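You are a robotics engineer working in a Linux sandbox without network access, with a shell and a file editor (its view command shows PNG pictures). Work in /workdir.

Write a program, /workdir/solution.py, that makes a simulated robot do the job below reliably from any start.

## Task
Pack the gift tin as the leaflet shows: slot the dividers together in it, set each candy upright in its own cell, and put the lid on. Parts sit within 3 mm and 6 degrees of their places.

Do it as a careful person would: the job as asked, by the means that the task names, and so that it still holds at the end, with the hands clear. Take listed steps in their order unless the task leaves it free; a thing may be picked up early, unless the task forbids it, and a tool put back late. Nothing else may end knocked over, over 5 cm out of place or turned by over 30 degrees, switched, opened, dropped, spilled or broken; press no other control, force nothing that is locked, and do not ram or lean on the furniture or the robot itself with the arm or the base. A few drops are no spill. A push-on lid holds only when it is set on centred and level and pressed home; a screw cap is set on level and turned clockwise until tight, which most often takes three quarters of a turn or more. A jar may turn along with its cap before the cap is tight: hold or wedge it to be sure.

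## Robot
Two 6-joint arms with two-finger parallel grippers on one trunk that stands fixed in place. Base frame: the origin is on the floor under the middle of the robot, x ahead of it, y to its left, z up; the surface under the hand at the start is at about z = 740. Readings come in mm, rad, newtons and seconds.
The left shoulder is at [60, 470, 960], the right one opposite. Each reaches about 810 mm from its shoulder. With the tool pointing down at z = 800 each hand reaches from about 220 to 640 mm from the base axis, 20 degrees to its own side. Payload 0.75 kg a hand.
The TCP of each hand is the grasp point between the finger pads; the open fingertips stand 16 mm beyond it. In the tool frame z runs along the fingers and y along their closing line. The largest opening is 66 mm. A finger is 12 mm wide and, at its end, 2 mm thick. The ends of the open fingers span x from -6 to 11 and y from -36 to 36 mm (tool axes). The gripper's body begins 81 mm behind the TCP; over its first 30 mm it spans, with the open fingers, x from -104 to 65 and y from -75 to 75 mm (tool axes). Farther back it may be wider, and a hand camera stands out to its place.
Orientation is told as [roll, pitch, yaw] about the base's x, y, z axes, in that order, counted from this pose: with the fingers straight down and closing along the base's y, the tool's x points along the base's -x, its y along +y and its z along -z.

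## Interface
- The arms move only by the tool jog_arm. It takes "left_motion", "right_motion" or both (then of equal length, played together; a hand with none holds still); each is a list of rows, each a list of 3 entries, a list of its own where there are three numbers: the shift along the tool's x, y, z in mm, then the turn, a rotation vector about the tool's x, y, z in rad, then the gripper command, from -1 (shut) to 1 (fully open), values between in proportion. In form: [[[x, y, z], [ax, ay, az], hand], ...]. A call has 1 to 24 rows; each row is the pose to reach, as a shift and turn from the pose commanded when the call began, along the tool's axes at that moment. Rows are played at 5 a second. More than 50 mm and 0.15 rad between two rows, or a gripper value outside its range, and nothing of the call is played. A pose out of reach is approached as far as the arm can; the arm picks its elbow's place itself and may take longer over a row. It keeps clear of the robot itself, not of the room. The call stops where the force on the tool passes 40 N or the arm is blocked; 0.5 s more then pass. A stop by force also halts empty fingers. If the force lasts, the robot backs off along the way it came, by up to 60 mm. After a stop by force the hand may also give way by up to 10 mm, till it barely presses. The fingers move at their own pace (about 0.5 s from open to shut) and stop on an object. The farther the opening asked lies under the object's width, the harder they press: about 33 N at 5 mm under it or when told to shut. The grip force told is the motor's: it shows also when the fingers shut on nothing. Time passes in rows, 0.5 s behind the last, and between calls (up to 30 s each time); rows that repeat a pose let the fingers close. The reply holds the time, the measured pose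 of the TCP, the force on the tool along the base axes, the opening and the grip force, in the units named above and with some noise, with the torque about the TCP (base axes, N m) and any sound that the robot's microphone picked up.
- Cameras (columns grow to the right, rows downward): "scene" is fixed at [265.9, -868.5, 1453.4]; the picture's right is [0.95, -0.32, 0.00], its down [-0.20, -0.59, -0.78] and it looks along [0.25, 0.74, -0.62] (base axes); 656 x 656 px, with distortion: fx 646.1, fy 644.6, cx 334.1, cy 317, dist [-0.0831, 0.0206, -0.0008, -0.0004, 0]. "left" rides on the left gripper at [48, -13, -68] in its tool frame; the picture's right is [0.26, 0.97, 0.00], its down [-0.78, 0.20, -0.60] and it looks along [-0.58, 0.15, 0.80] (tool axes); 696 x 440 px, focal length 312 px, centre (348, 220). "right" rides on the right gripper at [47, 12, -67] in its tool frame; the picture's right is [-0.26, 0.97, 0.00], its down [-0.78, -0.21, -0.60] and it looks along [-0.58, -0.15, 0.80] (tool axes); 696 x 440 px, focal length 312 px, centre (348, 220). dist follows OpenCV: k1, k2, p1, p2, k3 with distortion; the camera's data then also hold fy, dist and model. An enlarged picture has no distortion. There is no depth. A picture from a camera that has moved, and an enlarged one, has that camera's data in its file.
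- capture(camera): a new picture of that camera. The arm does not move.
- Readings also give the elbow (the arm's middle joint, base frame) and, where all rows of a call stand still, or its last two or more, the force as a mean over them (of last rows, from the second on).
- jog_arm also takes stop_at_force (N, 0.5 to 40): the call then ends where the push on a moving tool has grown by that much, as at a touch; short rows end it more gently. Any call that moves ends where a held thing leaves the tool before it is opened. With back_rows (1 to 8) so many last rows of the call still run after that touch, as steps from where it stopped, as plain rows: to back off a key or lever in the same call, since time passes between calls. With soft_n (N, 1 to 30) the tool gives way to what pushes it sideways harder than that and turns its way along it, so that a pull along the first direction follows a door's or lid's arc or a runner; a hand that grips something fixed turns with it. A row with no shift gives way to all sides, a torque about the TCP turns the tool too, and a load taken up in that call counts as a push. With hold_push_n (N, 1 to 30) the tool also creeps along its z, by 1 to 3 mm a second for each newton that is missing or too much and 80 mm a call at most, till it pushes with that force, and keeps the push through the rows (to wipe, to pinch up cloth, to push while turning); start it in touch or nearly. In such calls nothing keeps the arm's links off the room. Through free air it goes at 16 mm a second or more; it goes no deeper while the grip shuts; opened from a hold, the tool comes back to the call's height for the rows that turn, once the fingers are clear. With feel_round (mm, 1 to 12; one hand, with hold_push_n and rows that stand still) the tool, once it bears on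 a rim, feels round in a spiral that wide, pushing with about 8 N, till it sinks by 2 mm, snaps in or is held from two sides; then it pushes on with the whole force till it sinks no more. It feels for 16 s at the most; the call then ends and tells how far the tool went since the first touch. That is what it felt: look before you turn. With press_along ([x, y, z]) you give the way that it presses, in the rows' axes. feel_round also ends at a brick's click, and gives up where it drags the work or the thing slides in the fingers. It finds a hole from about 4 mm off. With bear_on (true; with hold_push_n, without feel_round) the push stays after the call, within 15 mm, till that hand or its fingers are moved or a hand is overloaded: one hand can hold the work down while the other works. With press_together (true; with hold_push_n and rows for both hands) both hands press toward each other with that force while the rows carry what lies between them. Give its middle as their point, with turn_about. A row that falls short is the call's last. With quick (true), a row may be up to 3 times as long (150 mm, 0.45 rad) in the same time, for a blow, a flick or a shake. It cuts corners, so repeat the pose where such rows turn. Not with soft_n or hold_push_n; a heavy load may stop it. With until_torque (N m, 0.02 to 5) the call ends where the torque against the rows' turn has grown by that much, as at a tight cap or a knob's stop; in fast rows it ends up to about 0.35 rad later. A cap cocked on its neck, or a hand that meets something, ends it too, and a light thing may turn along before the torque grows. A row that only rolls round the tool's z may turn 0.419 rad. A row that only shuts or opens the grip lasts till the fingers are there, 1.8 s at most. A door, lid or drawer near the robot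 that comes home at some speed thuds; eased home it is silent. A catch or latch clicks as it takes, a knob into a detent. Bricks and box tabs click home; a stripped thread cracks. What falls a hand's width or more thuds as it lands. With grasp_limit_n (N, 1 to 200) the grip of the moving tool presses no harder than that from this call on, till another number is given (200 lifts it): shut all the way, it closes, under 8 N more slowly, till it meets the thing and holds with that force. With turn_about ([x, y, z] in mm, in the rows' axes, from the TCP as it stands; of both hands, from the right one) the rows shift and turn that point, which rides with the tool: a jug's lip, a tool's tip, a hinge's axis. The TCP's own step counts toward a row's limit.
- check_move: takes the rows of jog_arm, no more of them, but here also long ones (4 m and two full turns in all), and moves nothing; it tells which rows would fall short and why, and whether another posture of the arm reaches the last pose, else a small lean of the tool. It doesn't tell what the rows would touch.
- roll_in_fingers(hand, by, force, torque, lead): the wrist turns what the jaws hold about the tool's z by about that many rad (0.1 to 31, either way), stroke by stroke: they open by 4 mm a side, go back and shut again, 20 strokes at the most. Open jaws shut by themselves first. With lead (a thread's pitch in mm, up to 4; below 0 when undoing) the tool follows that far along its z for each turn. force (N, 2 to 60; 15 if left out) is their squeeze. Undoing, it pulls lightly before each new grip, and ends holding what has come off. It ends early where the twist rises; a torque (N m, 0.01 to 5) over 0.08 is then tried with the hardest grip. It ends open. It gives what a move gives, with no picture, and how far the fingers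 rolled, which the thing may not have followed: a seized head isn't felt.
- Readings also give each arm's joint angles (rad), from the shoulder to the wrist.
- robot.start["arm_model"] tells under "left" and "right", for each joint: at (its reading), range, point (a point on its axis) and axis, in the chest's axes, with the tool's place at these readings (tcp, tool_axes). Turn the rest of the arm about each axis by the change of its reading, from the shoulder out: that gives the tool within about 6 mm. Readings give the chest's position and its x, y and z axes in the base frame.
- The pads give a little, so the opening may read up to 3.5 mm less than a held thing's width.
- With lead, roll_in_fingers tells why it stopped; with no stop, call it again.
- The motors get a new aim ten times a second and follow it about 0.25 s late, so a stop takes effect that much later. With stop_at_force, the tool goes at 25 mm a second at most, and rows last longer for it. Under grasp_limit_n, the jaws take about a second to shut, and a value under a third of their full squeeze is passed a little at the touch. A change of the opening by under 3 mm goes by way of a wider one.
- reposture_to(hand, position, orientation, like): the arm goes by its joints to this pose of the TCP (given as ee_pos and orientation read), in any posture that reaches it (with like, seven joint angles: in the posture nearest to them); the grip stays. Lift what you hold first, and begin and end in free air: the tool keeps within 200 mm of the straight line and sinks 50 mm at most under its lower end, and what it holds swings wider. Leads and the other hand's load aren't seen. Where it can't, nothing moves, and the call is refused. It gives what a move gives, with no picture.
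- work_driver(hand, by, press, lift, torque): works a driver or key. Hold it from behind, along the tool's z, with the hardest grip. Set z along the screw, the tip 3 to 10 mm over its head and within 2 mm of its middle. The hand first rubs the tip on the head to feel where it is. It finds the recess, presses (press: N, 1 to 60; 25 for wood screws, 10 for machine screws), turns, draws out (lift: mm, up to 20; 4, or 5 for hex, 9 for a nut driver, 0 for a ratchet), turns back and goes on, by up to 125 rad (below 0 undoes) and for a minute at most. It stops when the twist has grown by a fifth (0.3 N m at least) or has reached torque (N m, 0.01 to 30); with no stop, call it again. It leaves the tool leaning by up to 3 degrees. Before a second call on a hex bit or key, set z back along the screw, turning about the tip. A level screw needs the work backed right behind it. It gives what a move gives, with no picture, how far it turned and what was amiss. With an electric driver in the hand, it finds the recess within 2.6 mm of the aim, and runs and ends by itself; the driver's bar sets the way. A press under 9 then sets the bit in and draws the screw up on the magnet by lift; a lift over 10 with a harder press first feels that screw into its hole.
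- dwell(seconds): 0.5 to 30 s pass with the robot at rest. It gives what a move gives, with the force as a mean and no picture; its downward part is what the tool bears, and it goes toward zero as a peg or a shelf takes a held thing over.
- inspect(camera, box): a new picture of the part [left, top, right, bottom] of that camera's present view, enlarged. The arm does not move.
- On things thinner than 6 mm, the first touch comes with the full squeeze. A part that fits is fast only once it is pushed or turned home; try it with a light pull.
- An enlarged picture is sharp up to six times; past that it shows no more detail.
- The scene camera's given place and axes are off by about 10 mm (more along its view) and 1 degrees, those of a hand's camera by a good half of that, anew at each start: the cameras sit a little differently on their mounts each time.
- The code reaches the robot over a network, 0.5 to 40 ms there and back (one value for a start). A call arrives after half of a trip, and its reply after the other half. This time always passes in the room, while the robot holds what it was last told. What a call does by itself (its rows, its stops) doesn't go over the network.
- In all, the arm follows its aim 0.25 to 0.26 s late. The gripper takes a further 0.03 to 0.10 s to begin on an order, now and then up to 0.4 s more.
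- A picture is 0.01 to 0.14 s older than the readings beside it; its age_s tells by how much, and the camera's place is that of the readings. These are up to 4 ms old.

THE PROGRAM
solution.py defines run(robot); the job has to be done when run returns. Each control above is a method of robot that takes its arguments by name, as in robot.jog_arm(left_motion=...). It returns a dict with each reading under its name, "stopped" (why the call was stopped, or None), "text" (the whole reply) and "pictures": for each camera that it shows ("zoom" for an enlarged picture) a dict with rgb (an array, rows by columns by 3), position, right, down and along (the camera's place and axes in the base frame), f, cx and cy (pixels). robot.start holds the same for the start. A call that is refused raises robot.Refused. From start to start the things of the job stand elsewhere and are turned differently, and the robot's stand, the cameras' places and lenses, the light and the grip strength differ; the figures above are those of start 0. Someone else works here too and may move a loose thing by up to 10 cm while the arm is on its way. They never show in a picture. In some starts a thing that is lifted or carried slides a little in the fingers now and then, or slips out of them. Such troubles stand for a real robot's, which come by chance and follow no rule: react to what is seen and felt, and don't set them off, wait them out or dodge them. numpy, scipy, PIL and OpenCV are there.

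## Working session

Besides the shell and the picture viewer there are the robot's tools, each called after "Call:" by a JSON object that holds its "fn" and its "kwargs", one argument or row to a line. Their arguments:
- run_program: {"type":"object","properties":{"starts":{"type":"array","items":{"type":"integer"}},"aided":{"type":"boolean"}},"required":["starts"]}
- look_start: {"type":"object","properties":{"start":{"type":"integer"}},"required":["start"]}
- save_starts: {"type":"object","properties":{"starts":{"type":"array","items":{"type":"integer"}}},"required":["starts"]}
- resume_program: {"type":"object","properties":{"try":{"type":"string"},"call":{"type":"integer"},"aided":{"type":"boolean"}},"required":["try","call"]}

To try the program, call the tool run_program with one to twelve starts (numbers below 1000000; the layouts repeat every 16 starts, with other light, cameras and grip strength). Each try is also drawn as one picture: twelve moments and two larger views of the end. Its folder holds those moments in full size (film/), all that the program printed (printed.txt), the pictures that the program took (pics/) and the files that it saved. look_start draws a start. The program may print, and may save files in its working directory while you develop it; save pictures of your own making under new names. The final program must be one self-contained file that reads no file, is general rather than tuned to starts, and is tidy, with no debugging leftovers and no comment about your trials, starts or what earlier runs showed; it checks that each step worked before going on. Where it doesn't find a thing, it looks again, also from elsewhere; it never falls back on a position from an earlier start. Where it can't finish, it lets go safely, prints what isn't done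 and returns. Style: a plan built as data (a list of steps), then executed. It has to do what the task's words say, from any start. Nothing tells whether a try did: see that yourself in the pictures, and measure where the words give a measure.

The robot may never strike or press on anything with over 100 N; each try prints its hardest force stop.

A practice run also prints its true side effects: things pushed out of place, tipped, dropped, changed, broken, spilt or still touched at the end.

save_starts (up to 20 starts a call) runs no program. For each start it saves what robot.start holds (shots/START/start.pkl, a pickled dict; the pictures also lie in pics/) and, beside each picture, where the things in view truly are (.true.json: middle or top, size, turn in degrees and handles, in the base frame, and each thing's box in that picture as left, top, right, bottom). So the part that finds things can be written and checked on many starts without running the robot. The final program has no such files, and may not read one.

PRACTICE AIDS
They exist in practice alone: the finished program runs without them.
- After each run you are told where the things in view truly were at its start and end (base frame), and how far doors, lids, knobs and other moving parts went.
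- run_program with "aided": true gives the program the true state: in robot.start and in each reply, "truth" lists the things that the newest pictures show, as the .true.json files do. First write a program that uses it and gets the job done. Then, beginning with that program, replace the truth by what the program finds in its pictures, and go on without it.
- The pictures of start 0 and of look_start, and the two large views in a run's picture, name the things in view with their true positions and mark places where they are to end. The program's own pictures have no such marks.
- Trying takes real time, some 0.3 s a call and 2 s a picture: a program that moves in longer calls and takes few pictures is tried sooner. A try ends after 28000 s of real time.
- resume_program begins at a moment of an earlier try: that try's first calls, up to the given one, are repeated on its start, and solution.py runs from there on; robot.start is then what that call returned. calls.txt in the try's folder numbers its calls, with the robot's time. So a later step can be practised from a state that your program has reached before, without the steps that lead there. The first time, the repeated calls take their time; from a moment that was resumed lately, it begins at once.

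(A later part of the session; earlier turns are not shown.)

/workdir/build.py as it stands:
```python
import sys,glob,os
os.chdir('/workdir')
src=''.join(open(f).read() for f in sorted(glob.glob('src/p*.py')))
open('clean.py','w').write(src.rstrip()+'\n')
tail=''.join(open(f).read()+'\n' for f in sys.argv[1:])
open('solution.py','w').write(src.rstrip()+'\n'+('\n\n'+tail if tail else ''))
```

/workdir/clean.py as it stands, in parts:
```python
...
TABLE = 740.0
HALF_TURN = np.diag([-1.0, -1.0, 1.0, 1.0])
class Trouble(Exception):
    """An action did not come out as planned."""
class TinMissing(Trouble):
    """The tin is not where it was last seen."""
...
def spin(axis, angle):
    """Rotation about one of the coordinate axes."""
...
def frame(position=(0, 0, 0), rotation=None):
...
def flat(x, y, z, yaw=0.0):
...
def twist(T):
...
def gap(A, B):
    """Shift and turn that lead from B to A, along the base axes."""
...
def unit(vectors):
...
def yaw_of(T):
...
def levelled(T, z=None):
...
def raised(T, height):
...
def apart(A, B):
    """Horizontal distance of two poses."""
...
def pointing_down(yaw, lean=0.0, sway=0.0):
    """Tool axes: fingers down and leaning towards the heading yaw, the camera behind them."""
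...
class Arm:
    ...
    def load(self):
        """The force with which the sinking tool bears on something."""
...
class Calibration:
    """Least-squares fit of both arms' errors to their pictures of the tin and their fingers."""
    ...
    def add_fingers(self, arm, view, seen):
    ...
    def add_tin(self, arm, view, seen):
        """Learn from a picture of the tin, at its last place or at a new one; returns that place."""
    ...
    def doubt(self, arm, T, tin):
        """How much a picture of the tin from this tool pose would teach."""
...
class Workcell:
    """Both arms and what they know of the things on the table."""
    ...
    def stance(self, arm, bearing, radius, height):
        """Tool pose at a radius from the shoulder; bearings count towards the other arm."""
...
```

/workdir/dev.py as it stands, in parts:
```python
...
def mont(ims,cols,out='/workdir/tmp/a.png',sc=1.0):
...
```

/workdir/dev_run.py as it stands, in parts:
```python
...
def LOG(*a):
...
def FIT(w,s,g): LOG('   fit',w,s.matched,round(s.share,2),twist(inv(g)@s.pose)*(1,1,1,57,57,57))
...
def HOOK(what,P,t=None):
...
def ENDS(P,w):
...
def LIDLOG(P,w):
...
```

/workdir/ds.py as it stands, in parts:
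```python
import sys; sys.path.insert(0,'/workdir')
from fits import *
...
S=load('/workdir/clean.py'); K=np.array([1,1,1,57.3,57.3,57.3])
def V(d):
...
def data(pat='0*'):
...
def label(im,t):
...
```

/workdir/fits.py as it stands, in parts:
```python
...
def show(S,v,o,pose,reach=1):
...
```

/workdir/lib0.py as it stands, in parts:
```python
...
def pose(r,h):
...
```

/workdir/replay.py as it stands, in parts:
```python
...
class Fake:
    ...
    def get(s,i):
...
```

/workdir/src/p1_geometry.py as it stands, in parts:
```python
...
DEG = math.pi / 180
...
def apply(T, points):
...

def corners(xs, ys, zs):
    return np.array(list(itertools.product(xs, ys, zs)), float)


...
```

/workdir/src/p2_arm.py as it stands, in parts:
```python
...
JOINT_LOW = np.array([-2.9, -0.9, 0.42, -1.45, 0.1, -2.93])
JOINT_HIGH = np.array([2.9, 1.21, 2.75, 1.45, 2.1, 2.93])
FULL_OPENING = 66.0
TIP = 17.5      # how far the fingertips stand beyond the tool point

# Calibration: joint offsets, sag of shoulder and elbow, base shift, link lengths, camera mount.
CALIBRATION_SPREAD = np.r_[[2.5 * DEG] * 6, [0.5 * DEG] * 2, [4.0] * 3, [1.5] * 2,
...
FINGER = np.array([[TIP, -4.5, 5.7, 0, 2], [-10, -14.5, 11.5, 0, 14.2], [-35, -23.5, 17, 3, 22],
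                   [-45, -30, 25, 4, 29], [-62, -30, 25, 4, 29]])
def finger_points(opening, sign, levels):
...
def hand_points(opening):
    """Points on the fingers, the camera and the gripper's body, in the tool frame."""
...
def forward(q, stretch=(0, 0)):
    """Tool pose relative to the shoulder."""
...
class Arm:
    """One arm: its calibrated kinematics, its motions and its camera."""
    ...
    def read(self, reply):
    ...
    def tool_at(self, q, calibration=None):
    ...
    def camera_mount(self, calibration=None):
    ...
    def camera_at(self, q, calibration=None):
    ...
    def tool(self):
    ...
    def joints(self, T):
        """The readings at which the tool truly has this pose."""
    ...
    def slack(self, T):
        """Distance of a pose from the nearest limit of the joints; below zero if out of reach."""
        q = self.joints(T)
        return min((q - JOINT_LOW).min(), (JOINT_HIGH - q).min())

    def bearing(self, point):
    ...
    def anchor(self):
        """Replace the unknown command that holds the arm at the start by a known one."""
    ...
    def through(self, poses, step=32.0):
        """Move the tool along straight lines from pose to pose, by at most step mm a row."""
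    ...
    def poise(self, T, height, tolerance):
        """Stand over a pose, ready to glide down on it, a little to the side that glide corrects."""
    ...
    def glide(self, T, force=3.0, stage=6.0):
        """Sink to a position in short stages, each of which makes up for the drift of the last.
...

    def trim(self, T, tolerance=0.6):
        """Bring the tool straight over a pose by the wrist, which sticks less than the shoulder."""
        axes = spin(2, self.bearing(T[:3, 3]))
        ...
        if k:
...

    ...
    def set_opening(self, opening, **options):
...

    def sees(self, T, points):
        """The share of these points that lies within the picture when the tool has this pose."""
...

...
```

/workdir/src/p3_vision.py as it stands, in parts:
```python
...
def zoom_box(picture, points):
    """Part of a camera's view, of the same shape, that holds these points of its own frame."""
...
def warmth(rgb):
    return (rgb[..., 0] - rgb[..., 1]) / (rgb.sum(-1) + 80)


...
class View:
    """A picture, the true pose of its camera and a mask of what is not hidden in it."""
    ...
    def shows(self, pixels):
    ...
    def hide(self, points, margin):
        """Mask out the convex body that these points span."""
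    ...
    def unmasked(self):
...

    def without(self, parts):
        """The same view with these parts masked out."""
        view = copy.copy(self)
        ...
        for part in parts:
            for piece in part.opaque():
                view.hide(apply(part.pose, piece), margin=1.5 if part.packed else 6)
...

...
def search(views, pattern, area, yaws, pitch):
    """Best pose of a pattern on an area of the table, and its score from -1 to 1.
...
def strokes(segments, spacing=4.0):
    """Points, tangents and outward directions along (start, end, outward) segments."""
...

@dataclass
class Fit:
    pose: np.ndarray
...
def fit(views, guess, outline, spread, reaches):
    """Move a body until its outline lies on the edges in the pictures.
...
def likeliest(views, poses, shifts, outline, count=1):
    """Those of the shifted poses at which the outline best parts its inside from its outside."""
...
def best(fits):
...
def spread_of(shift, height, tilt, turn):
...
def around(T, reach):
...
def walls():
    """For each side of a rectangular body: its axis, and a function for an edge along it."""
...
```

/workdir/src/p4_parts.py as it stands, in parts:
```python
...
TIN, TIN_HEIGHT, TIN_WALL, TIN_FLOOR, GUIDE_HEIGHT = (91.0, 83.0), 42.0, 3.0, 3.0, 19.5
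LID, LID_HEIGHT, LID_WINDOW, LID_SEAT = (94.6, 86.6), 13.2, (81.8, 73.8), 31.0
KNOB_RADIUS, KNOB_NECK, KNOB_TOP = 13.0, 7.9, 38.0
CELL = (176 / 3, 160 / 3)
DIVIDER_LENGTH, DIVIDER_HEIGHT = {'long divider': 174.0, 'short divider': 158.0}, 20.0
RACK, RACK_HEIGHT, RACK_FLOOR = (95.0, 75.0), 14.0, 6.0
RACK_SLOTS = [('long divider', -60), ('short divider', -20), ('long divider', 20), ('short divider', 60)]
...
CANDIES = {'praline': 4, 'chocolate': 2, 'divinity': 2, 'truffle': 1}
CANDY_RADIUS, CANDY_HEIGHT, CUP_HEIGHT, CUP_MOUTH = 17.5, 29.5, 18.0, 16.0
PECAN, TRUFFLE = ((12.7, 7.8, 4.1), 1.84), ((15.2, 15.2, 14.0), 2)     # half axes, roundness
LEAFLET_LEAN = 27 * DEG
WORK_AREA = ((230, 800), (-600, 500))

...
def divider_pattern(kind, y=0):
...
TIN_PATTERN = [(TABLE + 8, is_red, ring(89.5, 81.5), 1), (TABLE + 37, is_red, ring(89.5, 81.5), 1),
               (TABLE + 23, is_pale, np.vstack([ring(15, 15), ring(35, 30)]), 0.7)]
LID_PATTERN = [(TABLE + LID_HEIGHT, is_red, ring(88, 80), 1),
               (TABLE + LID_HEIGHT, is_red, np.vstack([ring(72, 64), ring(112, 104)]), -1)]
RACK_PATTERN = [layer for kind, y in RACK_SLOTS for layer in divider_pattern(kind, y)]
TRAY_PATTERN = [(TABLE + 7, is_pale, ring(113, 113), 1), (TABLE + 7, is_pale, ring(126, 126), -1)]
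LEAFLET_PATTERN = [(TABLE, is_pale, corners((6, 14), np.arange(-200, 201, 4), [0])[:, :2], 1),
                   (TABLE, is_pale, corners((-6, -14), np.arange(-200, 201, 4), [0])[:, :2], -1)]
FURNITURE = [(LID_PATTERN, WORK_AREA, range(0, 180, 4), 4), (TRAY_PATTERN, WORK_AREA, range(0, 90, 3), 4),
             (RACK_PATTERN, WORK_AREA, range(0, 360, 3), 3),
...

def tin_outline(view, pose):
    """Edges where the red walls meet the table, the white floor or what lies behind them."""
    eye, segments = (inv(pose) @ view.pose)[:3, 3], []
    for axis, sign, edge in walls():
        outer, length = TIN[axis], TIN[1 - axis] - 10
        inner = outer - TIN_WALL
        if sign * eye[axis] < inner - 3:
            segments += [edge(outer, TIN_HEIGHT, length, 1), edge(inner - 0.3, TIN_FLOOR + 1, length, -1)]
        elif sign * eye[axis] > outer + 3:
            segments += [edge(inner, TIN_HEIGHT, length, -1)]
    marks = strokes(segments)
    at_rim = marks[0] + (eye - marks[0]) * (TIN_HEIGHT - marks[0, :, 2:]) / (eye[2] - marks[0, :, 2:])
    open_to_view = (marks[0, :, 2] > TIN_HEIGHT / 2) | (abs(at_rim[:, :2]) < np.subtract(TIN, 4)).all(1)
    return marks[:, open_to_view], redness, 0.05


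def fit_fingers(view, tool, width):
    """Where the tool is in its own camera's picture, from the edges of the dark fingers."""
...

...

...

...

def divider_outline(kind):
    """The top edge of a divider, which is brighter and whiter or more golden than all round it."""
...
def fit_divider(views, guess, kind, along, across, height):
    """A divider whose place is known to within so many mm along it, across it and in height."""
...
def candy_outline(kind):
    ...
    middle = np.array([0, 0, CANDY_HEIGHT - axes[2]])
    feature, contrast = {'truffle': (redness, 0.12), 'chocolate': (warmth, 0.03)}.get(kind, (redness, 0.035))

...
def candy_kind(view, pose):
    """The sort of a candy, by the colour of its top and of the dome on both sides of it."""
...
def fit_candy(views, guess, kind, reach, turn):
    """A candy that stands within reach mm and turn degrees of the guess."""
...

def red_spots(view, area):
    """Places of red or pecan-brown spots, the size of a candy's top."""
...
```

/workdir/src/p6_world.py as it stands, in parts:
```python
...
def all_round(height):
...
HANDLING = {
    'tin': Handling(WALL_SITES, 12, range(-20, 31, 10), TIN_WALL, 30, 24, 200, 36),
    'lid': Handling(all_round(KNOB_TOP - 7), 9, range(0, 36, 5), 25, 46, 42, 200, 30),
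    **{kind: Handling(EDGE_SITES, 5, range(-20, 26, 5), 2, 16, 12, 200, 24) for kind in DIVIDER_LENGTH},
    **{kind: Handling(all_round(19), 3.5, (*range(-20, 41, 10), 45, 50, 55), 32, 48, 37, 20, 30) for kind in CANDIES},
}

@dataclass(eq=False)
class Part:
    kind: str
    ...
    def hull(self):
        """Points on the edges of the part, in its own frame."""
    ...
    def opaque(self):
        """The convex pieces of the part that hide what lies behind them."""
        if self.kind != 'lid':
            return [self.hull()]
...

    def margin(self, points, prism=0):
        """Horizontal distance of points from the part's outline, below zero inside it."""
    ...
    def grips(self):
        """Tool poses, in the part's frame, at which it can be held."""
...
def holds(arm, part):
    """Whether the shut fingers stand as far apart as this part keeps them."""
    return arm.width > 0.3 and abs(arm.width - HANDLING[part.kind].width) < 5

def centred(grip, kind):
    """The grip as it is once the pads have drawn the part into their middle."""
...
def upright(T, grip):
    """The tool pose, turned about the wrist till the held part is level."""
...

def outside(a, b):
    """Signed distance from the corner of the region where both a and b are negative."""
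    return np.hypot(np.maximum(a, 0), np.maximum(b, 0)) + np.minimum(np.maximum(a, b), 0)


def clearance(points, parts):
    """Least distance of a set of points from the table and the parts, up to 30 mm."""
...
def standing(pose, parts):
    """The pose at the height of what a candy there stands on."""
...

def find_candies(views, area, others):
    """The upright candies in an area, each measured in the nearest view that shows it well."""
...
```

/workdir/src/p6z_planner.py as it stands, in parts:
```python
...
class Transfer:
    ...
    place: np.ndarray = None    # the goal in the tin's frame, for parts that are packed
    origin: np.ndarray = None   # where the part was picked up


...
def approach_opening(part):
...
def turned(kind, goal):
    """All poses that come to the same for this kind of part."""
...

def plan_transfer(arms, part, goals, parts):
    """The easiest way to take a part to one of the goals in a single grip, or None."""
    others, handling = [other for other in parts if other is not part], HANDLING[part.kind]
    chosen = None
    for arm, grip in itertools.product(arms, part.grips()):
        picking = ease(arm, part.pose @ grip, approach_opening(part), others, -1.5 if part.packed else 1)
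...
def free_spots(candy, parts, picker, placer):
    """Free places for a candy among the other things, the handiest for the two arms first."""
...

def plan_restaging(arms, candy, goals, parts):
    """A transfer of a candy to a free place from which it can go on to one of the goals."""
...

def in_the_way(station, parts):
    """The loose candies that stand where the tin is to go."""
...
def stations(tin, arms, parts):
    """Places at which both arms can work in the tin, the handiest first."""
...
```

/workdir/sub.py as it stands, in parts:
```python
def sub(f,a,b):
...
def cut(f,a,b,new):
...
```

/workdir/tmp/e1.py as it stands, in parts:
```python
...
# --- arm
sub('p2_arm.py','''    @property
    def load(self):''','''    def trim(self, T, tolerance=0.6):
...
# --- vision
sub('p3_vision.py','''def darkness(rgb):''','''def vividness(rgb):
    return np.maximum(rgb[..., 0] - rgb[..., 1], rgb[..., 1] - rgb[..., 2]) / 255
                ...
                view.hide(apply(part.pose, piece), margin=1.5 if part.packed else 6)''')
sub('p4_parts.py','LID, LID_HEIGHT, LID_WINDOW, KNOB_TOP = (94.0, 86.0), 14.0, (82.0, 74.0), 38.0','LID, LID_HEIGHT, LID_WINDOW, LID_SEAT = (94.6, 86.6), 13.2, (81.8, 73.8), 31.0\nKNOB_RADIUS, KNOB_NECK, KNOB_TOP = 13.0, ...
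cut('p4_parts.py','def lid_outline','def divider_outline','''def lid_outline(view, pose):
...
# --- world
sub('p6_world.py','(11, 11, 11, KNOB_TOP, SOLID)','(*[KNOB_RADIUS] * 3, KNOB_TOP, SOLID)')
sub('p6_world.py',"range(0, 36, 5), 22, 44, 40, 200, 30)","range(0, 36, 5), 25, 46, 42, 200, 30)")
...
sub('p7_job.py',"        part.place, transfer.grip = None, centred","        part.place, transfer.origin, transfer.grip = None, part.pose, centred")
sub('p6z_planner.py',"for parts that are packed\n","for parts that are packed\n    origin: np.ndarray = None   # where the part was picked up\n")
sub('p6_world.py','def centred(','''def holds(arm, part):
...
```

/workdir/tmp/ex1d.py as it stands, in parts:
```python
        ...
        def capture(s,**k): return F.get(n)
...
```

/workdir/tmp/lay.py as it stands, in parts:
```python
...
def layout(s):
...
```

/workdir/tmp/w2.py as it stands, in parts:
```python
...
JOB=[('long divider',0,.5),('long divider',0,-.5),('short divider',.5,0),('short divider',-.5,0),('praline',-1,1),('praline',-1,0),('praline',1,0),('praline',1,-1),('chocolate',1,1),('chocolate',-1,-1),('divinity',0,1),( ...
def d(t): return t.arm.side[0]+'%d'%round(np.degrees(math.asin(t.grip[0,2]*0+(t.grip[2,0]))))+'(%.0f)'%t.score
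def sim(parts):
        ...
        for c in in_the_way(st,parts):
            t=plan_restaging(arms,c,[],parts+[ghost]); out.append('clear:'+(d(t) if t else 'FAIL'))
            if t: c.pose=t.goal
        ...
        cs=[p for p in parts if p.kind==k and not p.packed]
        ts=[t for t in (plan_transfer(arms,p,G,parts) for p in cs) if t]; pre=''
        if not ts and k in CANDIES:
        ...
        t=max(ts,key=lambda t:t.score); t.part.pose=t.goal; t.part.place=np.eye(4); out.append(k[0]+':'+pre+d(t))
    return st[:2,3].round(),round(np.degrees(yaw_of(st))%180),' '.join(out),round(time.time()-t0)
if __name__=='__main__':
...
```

```bash
cd /workdir; cp -r src src_bak_0230; cat > tmp/e5.py <<'E'
import sys; sys.path.insert(0,'/workdir')
from sub import *
# --- beam
sub('p2_arm.py',"""TIP = 17.5      # how far the fingertips stand beyond the tool point
""","""TIP = 17.5      # how far the fingertips stand beyond the tool point
BEAM = (200.0, 845.0)       # front and top of the beam that carries both arms
""")
sub('p2_arm.py',"""        \"\"\"Distance of a pose from the nearest limit of the joints; below zero if out of reach.\"\"\"
        q = self.joints(T)
        return min((q - JOINT_LOW).min(), (JOINT_HIGH - q).min())
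""","""        \"\"\"Distance of a pose from the joints' limits and the beam; below zero if out of reach.\"\"\"
        q = self.joints(T)
        slack = min((q - JOINT_LOW).min(), (JOINT_HIGH - q).min())
        if slack > 0 and T[0, 3] < BEAM[0] + 200:
            x, _, z = apply(self.base @ forward(q), hand_points(FULL_OPENING)).T
            slack = min(slack, (outside(x - BEAM[0] + 50, z - BEAM[1] + 45).min() - 55) / 100)
        return slack
""")
cut('p6_world.py',"def outside(a, b):","def clearance","")
sub('p1_geometry.py',"def corners(xs","""def outside(a, b):
    \"\"\"Signed distance from the corner of the region where both a and b are negative.\"\"\"
    return np.hypot(np.maximum(a, 0), np.maximum(b, 0)) + np.minimum(np.maximum(a, b), 0)


def corners(xs""")
cut('p2_arm.py',"    def sees(self, T, points):",None,'''    def view(self, picture, tool, width):
        """The view that a picture gives from a tool pose, with the fingers masked out."""
        view = View(picture, tool @ self.camera_mount(), self.q)
        for sign, k in itertools.product((1, -1), range(len(FINGER) - 1)):
            levels = np.linspace(FINGER[k, 0], FINGER[k + 1, 0], 5)
            view.hide(apply(tool, finger_points(width, sign, levels)), margin=1.5)
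        return view

    def sees(self, poses, points):
        """For each tool pose, the shares of these points that are in the picture and in clear view."""
        view, shares = self.view(self.robot.start['pictures'][self.side], np.eye(4), self.opening or self.width), []
        for T in poses:
            eye, pixels = (T @ view.pose)[:3, 3], view.pixels(apply(inv(T), points))
            sinking = (eye[2] - points[:, 2]) / np.maximum(points[:, 0] - eye[0], 1)
            inside = (abs(pixels - view.centre) < 0.89 * view.centre).all(1)
            inside &= (eye[0] > BEAM[0]) | (eye[2] - sinking * (BEAM[0] - eye[0]) > BEAM[1] + 10)
            shares.append((inside.mean(), (inside & view.shows(pixels[None])[0]).mean()))
        return np.array(shares).T

    def look(self, around=None):
        """Take a picture, enlarged round the given points if there are any."""
        if around is None:
            picture = self.robot.capture(camera=self.side)['pictures'][self.side]
        else:
            box = zoom_box(self.robot.start['pictures'][self.side], apply(inv(self.camera_at(self.q)), around))
            picture = self.robot.inspect(camera=self.side, box=box)['pictures']['zoom']
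        return self.view(picture, self.tool, self.width)


''')
# --- chocolate
sub('p3_vision.py',"return (rgb[..., 0] - rgb[..., 1]) / (rgb.sum(-1) + 80)","return (rgb[..., 0] - rgb[..., 1]) / 255")
sub('p4_parts.py',"(warmth, 0.03)","(warmth, 0.025)")
# --- tin
cut('p4_parts.py',"def tin_outline","def fit_fingers",'''def tin_outline(view, pose):
    """Edges where the red walls meet the table, the white floor or what lies behind them."""
    eye, segments = (inv(pose) @ view.pose)[:3, 3], []
    for axis, sign, edge in walls():
        outer, length = TIN[axis], TIN[1 - axis] - 10
        from_outside = math.atan2(sign * eye[axis] - outer + 1, eye[2] - TIN_HEIGHT) / DEG
        segments += [edge(outer, TIN_HEIGHT, length, 1)] * (from_outside < 15)
        segments += [edge(outer - 1.9, TIN_HEIGHT, length, -1)] * (from_outside > -22)
        segments += [edge(outer - 2.9, TIN_FLOOR + 0.7, length, -1)] * (from_outside < -8)
    marks = strokes(segments)
    on_rim = marks[0, :, 2] > TIN_HEIGHT / 2
    at_rim = marks[0] + (eye - marks[0]) * (TIN_HEIGHT - marks[0, :, 2:]) / (eye[2] - marks[0, :, 2:])
    in_sight = (abs(at_rim[:, :2]) < np.subtract(TIN, 4)).all(1)
    return marks[:, on_rim | in_sight], redness, 0.05


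''')
sub('p6_world.py',"all_round(19), 3.5,","all_round(17.5), 4.5,")
sub('p6_world.py',"arm.width > 0.3 and","arm.width > 0.45 and")
E
python tmp/e5.py; python build.py dev_run.py dbg.py; cat > tmp/c7.py <<'E'
import sys; sys.path.insert(0,'/workdir')
from ds import *
# tin fits with the new outline: contents masked (as recorded) vs only fingers masked
R=[]
for n,o,s in data('030*'):
    if n[-2:]=='25': continue
    for e in o:
        if e['what']=='tin':
            v=V(e['view']); d=e['doubt']
            r=S.fit([v],e['guess'],S.tin_outline,d*S.spread_of(4,2,.8,1.5),(8*d,5*d,4,3,2,1.5))
            R.append((d,e['matched'],e['matched']/max(1,e['insight']),r.matched,r.share,np.linalg.norm(r.pose[:2,3]-e['pose'][:2,3])))
            if r.share<.62 or r.matched<25: print(n[-2:],e['call'],e['held'],np.array(R[-1]))
R=np.array(R)
for d in (.5,1,2): m=R[:,0]==d; print(d,m.sum(),np.median(R[m],0),np.percentile(R[m],10,0))
E
python tmp/c7.py
```

```text
20 306 long divider [ 1.   21.    0.88 21.    0.88  0.24]
20 358 short divider [ 1.   16.    0.89 16.    0.89  0.13]
20 414 short divider [ 1.   15.    0.83 14.    0.82  0.16]
20 439 praline [ 0.5  19.    0.36 36.    0.55  0.05]
22 567 chocolate [ 0.5  27.    0.57 29.    0.62  0.09]
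22 609 chocolate [ 0.5  72.    0.86 79.    0.62  0.1 ]
22 694 chocolate [ 0.5  13.    0.28 24.    0.46  2.59]
22 1145 lid [ 2.    9.    1.   18.    0.95  1.04]
22 1194 None [ 1.   11.    0.73 11.    0.73  0.11]
23 283 long divider [ 1.   23.    0.92 19.    0.79  0.34]
23 335 short divider [ 1.   19.    0.9  18.    0.9   0.13]
23 385 short divider [ 1.   19.    0.9  17.    0.77  0.41]
23 676 praline [ 0.5  28.    0.31 57.    0.54  0.49]
26 488 praline [ 0.5  27.    0.77 42.    0.61  1.17]
27 133 None [ 1.   16.    0.26 16.    0.18  0.04]
27 278 long divider [ 1.   27.    0.93 22.    0.76  0.02]
27 396 short divider [ 1.   18.    0.69 17.    0.65  0.18]
28 316 long divider [ 1.   20.    1.   20.    1.    0.11]
28 445 short divider [ 1.   14.    0.78 14.    0.78  0.21]
28 509 short divider [ 1.   13.    0.72 16.    0.89  0.11]
28 703 praline [ 0.5  16.    0.46 10.    0.29  0.66]
28 1046 None [ 1.   20.    0.91 21.    0.95  0.22]
29 187 long divider [ 1.   19.    1.   19.    1.    0.21]
29 301 long divider [ 1.   19.    0.9  19.    0.9   0.16]
29 359 short divider [ 1.   17.    0.94 17.    0.94  0.16]
29 417 short divider [ 1.   11.    0.61 17.    0.94  0.04]
30 512 praline [ 0.5  48.    0.91 65.    0.57  1.39]
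30 641 praline [ 0.5  29.    0.94 42.    0.54  1.65]
31 726 chocolate [ 0.5  29.    0.4  47.    0.57  0.07]
0.5 63 [ 0.5  51.    0.76 72.    0.8   0.25] [ 0.5  21.4   0.43 37.6   0.58  0.04]
1 151 [ 1.   56.    0.87 71.    0.92  0.16] [ 1.   21.    0.73 21.    0.81  0.04]
2 119 [  2.    87.     0.92 114.     0.94   0.96] [ 2.   15.8   0.8  29.6   0.83  0.12]
```

```bash
cd /workdir; cat > tmp/v2.py <<'E'
import sys; sys.path.insert(0,'/workdir')
from ds import *
ims=[]
for run,call in [a.split(':') for a in sys.argv[1:]]:
    for n,o,s in data('*start'+run):
        for e in o:
            if e['call']==int(call) and e['what']=='tin':
                v=V(e['view']); d=e['doubt']
                r=S.fit([v],e['guess'],S.tin_outline,d*S.spread_of(4,2,.8,1.5),(8*d,5*d,4,3,2,1.5))
                ims.append(label(show(S,v,S.tin_outline,r.pose,1.5),f'{run} {call} {r.matched} {r.share:.2f}'))
mont(ims,2)
E
python tmp/v2.py 20:439 22:694 28:703 30:512 30:641 22:609
```

```text
(no output)
```

View /workdir/tmp/a.png

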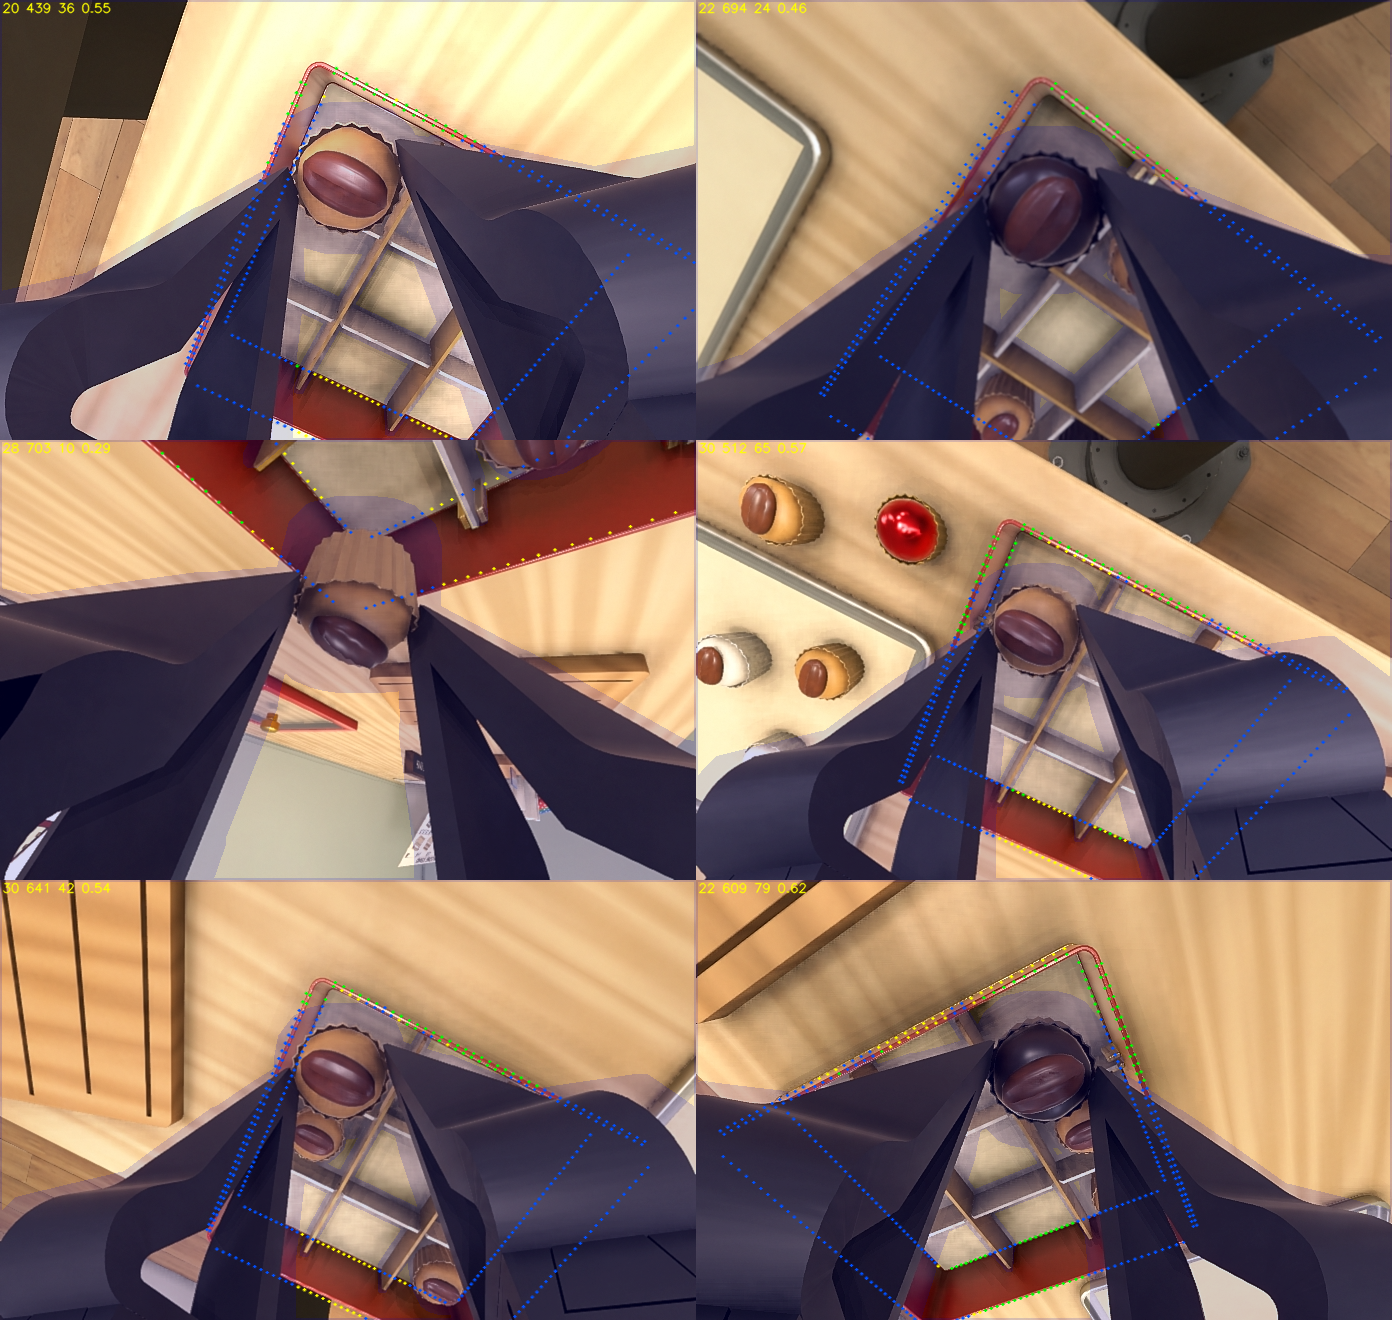

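```bash
cd /workdir; python build.py dev_run.py dbg.py; cat > tmp/cov.py <<'E'
import sys; sys.path.insert(0,'/workdir')
from ds import *
from tmp.lay import layout
class R: start=pickle.load(open('/workdir/shots/0/start.pkl','rb'))
W=S.Workcell(R)
P=np.array([t['centre'][:2] for s in range(16) for t in layout(s) if any(k in t['name'] for k in('pecan','divinity','truffle'))]); print(P.min(0),P.max(0))
xs,ys=np.arange(260,761,20),np.arange(-560,441,20); G=S.corners(xs,ys,[767])
def cover(rings,lim=420):
    c=np.zeros(len(G),int)
    for a in W.arms:
        for r,bs,h in rings:
            for b in bs:
                T=W.stance(a,b,r,h); 
                if a.slack(T)<0.03: print('slack',a.side,r,b,a.slack(T))
                v=a.view(R.start['pictures'][a.side],T,66); ok=np.linalg.norm(G-v.pose[:3,3],axis=1)<lim
                for d in ((18,0,0),(-18,0,0),(0,18,0),(0,-18,0)): ok&=v.shows(v.pixels(G+d)[None])[0]
                c+=ok
    for x,row in list(zip(xs,c.reshape(len(xs),-1)))[::-1]: print(x,''.join('.' if k==0 else str(min(k,9)) for k in row[::-1]))
cover(((250,(0,45),290),(400,(60,32,4),250),(520,(0,25,48),190)),480)
cover(((250,(-15,15,45),290),(400,(60,40,20,0),250),(520,(-8,4,16,28,40,52),190)),480)
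E
python tmp/cov.py; grep -h 'rack' runs/030_*/notes.txt | awk '$1 ~ /\[[0-9][0-9]\]/ {print $NF}' | sort -n | tr '\n' ' '
```

```text
[ 268. -527.] [696. 181.]
760 2211111.12111111111121.12111111111121.1111122223332
740 221111..12211111112211.11221111111221..111122233322
720 221111..13322211122111211122111222331..111122333322
700 321111..13332223322111211112332223331..111123333322
680 32111...13332233332111211123333223331...11123333222
660 32211...24333333322212221222333333342...11223444221
640 422221112433433322222222222223334333311122234443322
620 443322123334443222222333222222344433321223344443331
600 555422222345542222223323322222245543212224555544441
580 555411113455554222223222322222455554311114555544442
560 444411113556654222232323232222456655311114444544442
540 344331124556663322223323322223366655421133443333333
520 443222334566664443444444444344466665443222344333322
500 444222233455665344444444444443556555332222444443322
480 444222233455444334443444344333444554332222444444222
460 444322222333554333234444432333455333222223444444332
440 433211123444455333333444333333554444321112334433333
420 223221244444444533443343344334444444442122322222232
400 222122344444454455444323444544454444443221222222221
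380 222222223444454444555464555444454444322222222222221
360 222222222333444444447666644444444333222222222222221
340 222222222122333444544666445444333221222222222222111
320 222221111112223344444444443443322211111122222221111
300 211111111111222213333222333322222111111111112111111
280 ..11111111111221111122222111112211111111111.....111
260 ....1111111111111111112111111111111111111..........
760 223443222222211112333444333211112222222344322333332
740 323433322233411113333343333311114332223344323333332
720 333423322233322123443323344321223432223324333332322
700 334324332234332344443222344443233432233423433332333
680 334534333233345544443222344555443332333335433322333
660 336543333223365455543222345554563322333345633333333
640 657544333434455455444222444554554435333445756434433
620 665645544545454355444444444453454445545546566544445
600 665555555456744344444545444443447664555556576544666
580 666666665568765644345565543446567875566666666556665
560 575555667878866543345666543345667878766555575655665
540 566556778888776553345666543355677888877655665544444
520 554444678788765543445666544345567887886444455433333
500 555445568677777556556887655655777777865544555542333
480 555455555456667676665656566676766654555554555443333
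460 555544454444567777767544766777765444454445655444443
440 355544455444455677765444567776554444554445553445544
420 334554554444445656775565577656544444455455433233343
400 333333433333355566567666765665543333334333333333332
380 333332213333344445555666555544443333322233333333332
360 333222222344455555445444544555554443222222333333332
340 322222222233555555534444435555555332222222223333222
320 222222222223335555344665443555533322222222222332222
300 222222222222333335555555555533333222222222222112222
280 ..11111112222332323454445442212211111111111......11
260 ....1111111111112222334332222211111111111..........
0.48 0.5 0.52 0.54 0.61 0.63 0.66 0.69 0.7 0.74 0.77 0.78 0.78 0.79 0.8 0.81 0.82 0.82 0.82 0.82 0.83 0.83 0.83 0.85 0.85 0.85 0.86 0.86 0.87 0.87 0.88 0.88 0.88 0.88 0.88 0.89 0.89 0.89 0.89 0.89 0.9 0.9 0.91 0.92 0.92 0.93 0.93 0.94 
```

```bash
cd /workdir; cat > tmp/e6.py <<'E'
import sys; sys.path.insert(0,'/workdir')
from sub import *
sub('p2_arm.py','''    def trim(self, T, tolerance=0.6):
        """Bring the tool straight over a pose by the wrist, which sticks less than the shoulder."""''','''    def trim(self, T, tolerance=0.6, onward=True):
        """Bring the tool straight over a pose by the wrist, which sticks less than the shoulder.

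        The shoulder is eased meanwhile; it is loaded again if the tool is to go onward.
        """''')
sub('p2_arm.py',"        if k:\n","        if k and onward:\n")
sub('p4_parts.py','''def tin_outline(view, pose):
    """Edges where the red walls meet the table, the white floor or what lies behind them."""''','''def tin_outline(view, pose, inside=None):
    """Edges of the red walls, at the rim and on the white floor; inside masks the tin's contents."""''')
sub('p4_parts.py',"""    return marks[:, on_rim | in_sight]""","""    if inside:
        in_sight &= inside.shows(inside.pixels(apply(pose, marks[0]))[None])[0]
    return marks[:, on_rim | in_sight]""")
sub('p4_parts.py',"WORK_AREA = ((230, 800), (-600, 500))","WORK_AREA, CANDY_AREA = ((230, 800), (-600, 500)), ((240, 770), (-620, 430))")
cut('p4_parts.py',"RACK_PATTERN =","TRAY_PATTERN","")
cut('p4_parts.py',"FURNITURE =","def tin_outline","""SEARCHES = {'lid': (LID_PATTERN, WORK_AREA, np.arange(0, 180, 4) * DEG, 4),
            'tray': (TRAY_PATTERN, WORK_AREA, np.arange(0, 90, 3) * DEG, 4),
            'leaflet': (LEAFLET_PATTERN, ((600, 850), (-400, 300)), np.arange(-20, 21, 2) * DEG, 4)}


""")
sub('p4_parts.py',"def divider_outline(kind):",'''def fit_lid(view, guess, reach):
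    """A lid that lies level within reach mm of the guess."""
    steps = np.arange(-reach, reach + 0.1, 2)
    turns = [guess @ flat(0, 0, 0, yaw * DEG) for yaw in np.arange(-6, 6.1, 1.5)]
    rough = likeliest([view], turns, corners(steps, steps, [0]), lid_outline)
    return fit([view], rough[0], lid_outline, spread_of(4, 3, 1, 2), (8, 5, 3, 2, 1))


def divider_outline(kind):''')
sub('p4_parts.py',"def red_spots(view, area):",'''def identify(view, guess, reach):
    """The sort of the candy that stands within reach mm of the guess, and its fit."""
    fits = {kind: fit_candy([view], guess, kind, reach, 90) for kind in ('praline', 'chocolate', 'truffle')}
    kind = candy_kind(view, best(fits.values()).pose)
    return kind, fits.get(kind, fits['praline'])


def red_spots(view, area):''')
cut('p6_world.py',"        if self.kind != 'lid':","    def margin","""        if self.kind == 'tin':
            return bars(np.subtract(TIN, TIN_WALL), TIN, TIN_HEIGHT)
        if self.kind == 'lid':
            knob = corners(*[(-KNOB_RADIUS, KNOB_RADIUS)] * 2, (LID_HEIGHT, KNOB_TOP))
            return bars(LID_WINDOW, LID, LID_HEIGHT) + [knob]
        return [self.hull()]

""")
sub('p6_world.py',"@dataclass(eq=False)\nclass Part:",'''def bars(inner, outer, height):
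    """The corners of the four sides of a rectangular frame."""
    return [np.vstack([edge(offset[axis], z, outer[1 - axis], 0)[:2] for z in (0, height) for offset in (inner, outer)])
            for axis, _, edge in walls()]


@dataclass(eq=False)
class Part:''')
cut('p6_world.py',"def find_candies",None,'''def find_candies(views, others):
    """The upright candies besides the other parts, each measured in the nearest view that shows it well."""
    views = [view.without(p for p in others if p.packed or p.kind in ('tin', 'lid', 'leaflet')) for view in views]
    spots = [(norm(view.pose[:3, 3] - (x, y, TABLE)), flat(x, y, TABLE), view)
             for view in views for x, y in red_spots(view, CANDY_AREA)]
    found = []
    for distance, spot, view in sorted(spots, key=lambda entry: entry[0]):
        if distance < 480 and all(apart(spot, part.pose) > 31 for part in found):
            kind, seen = identify(view, standing(spot, others), 6)
            if seen.matched > 28 and clearance(raised(seen.pose, 25)[None, :3, 3], others) > 12:
                found.append(Part(kind, levelled(seen.pose)))
    return found


def find_rack(views, rack, dividers):
    """Correct the poses of the rack and of the dividers that are left in it."""
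    slots = [(part.kind, inv(rack.pose) @ part.pose) for part in dividers]
    pattern = [layer for kind, slot in slots for layer in divider_pattern(kind, slot[1, 3])]
    area, turn = (WORK_AREA, 180) if len(slots) == len(RACK_SLOTS) else (around(rack.pose, 110), 30)
    poses = [rack.pose, search(views, pattern, area, yaw_of(rack.pose) + np.arange(-turn, turn, 3) * DEG, 3)[0]]
    options = [(pose, [fit_divider(views, pose @ slot, kind, 2, 6, 2) for kind, slot in slots]) for pose in poses]
    rack.pose, fits = max(options, key=lambda option: sum(seen.matched for seen in option[1]))
    for part, (_, slot), seen in zip(dividers, slots, fits):
        LOG('   rack', part.kind, seen.matched, seen.share)
        part.pose = levelled(seen.pose, slot[2, 3] + TABLE) if seen.share > 0.4 else rack.pose @ slot


''')
# planner
sub('p6z_planner.py',"""    origin: np.ndarray = None   # where the part was picked up
""","""    origin: Part = None         # the part as it was before it was picked up
""")
sub('p6z_planner.py','''def plan_transfer(arms, part, goals, parts):''','''def plan_transfer(arms, part, goals, parts, most_lean=60):''')
sub('p6z_planner.py','''    chosen = None
    for arm, grip in itertools.product(arms, part.grips()):''','''    grips, chosen = [grip for grip in part.grips() if -grip[2, 0] < math.sin(most_lean * DEG)], None
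    for arm, grip in itertools.product(arms, grips):''')
cut('p6z_planner.py',"def plan_restaging","def in_the_way",'''def plan_restaging(arms, candy, goals, parts, reserved=()):
    """A transfer of a candy to a free place from which a steep grip takes it on to one of the goals."""
    routes = [free_spots(candy, [*parts, *reserved], picker, placer) for picker in arms[::-1] for placer in arms[::-1]]
    others = [other for other in parts if other is not candy]
    for rank, spots in itertools.product(range(0, 12, 3), routes):
        if rank < len(spots):
            yaws = [spots[rank] @ flat(0, 0, 0, yaw * DEG) for yaw in range(0, 360, 60)]
            first = plan_transfer(arms, candy, yaws, parts)
            if first and (not goals or plan_transfer(arms, Part(candy.kind, first.goal), goals, others, STEEP)):
                return first
    return None


def plan_packing(arms, candidates, goals, parts):
    """The next transfer towards one of the goals; a candy goes by way of a free place for a steep grip."""
    def direct(most_lean):
        options = (plan_transfer(arms, part, goals, parts, most_lean) for part in candidates)
        return max(filter(None, options), key=lambda option: option.score, default=None)

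    if candidates[0].kind not in CANDIES or candidates[0].packed:
        return direct(60)
    detours = (plan_restaging(arms, candy, goals, parts) for candy in candidates)
    return direct(STEEP) or next(filter(None, detours), None) or direct(60)


''')
sub('p6z_planner.py',"@dataclass\nclass Transfer:","STEEP = 15      # degrees; a hand that leans farther forward sees too little to set a candy well\n\n\n@dataclass\nclass Transfer:")
E
python tmp/e6.py; cat > src/p7_job.py <<'E'
# ------------------------------------------------------------------------------ moving and seeing

# Rings of places from which an arm pictures the table: radius, bearings and height of the tool.
SCAN = ((250, (-15, 15, 45), 290), (400, (60, 40, 20, 0), 250), (520, (-8, 4, 16, 28, 40, 52), 190))


class Workcell:
    """Both arms and what they know of the things on the table."""

    def __init__(self, robot):
        self.robot = robot
        self.left, self.right = self.arms = [Arm(robot, side) for side in ('left', 'right')]
        self.calibration = Calibration(self.arms)
        self.tin, self.rack = Part('tin', flat(0, 0, TABLE)), Part('rack', flat(0, 0, TABLE))
        self.parts = [self.tin, self.rack] + [Part(kind, flat(0, y, TABLE + RACK_FLOOR)) for kind, y in RACK_SLOTS]
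        self.surveyed = False
        self.held = None        # the transfer under way, with its grip as last measured

    def other(self, arm):
        return self.right if arm is self.left else self.left

    def nearest_arms(self, pose):
        return sorted(self.arms, key=lambda arm: apart(arm.base, pose))

    def loose(self, *kinds):
        return [part for part in self.parts if part.kind in kinds and not part.packed]

    def contents(self):
        return [part for part in self.parts if part.packed]

    def carried_by(self, arm):
        return self.held.part if self.held and self.held.arm is arm else None

    def stance(self, arm, bearing, radius, height):
        """Tool pose at a radius from the shoulder; bearings count towards the other arm."""
        yaw = bearing * DEG * (1 if arm is self.right else -1)
        position = arm.base[:3, 3] + spin(2, yaw) @ (radius, 0, TABLE + height - arm.base[2, 3])
        return frame(position, pointing_down(yaw))

    def park(self, arm):
        home = self.stance(arm, -8, 280, 230)
        if apart(arm.tool, home) > 40:
            self.travel(arm, home)

    def travel(self, arm, goal):
        """Go up, over whatever is in between and down to a pose; a held part stays level."""
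        load, points = self.carried_by(arm), hand_points(arm.opening)
        start, end = arm.q, arm.joints(goal)
        count = math.ceil(max(norm(gap(goal, arm.tool)[:3]) / 15, abs(end - start).max() / 0.06, 1))
        poses = [arm.tool_at(start + (end - start) * k / count) for k in range(count + 1)]
        if load:
            points = np.vstack([points, apply(inv(self.held.grip), load.hull())])
            poses = [upright(T, self.held.grip) for T in poses]
        others = [part for part in self.parts if part is not load and self.surveyed]
        floor = TABLE + (70 if not others or load and load.kind in DIVIDER_LENGTH else 50)
        for T in poses:
            body = apply(T, points)
            low = body[:, 2].min()
            while floor < TABLE + 200 and clearance(body + (0, 0, max(0, floor - low)), others) < 12:
                floor = max(floor, low) + 3
        poses = [raised(T, max(0, floor - apply(T, points)[:, 2].min())) for T in poses]
        arm.through([poses[0], *poses[::2], poses[-1], poses[-1], goal])

    def viewpoints(self, arm, target, distances):
        """Tool poses from which the camera has a point in clear view."""
        poses, hand = [], hand_points(FULL_OPENING)
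        for turn, lean, sway, distance in itertools.product(
                range(-150, 151, 30), (-25, -10, 10, 25), (-20, 0, 20), distances):
            axes = pointing_down(arm.bearing(target) + turn * DEG, lean * DEG, sway * DEG)
            T = frame(target - axes @ apply(arm.camera_mount(), np.array([0, -0.16, 1]) * distance), axes)
            body = apply(T, hand)
            if arm.slack(T) > 0.1 and body[:, 2].min() > TABLE + 70 and body[:, 0].max() < 690:
                poses.append(T)
        return poses

    def go_for_view(self, arm, poses, costs):
        if not poses:
            raise Trouble(f'the {arm.side} camera cannot get a good view')
        self.park(self.other(arm))
        self.travel(arm, poses[np.argmin(costs)])

    def overview(self, arm, near, points):
        """Take a picture of all these points from a pose that is much like the given one."""
        heading, leans = -unit(near[:3, 0] * (1, 1, 0)), [0] if self.carried_by(arm) else range(-40, 21, 5)
        poses = [frame(near[:3, 3] - back * heading + (0, 0, up), near[:3, :3] @ spin(1, -lean * DEG))
                 for back in range(-60, 181, 15) for up in range(80, 181, 20) for lean in leans]
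        poses = [T for T in poses if arm.slack(T) > 0.05]
        framed, clear = arm.sees(poses, points)
        detours = np.array([norm(arm.joints(T) - arm.joints(near)) for T in poses])
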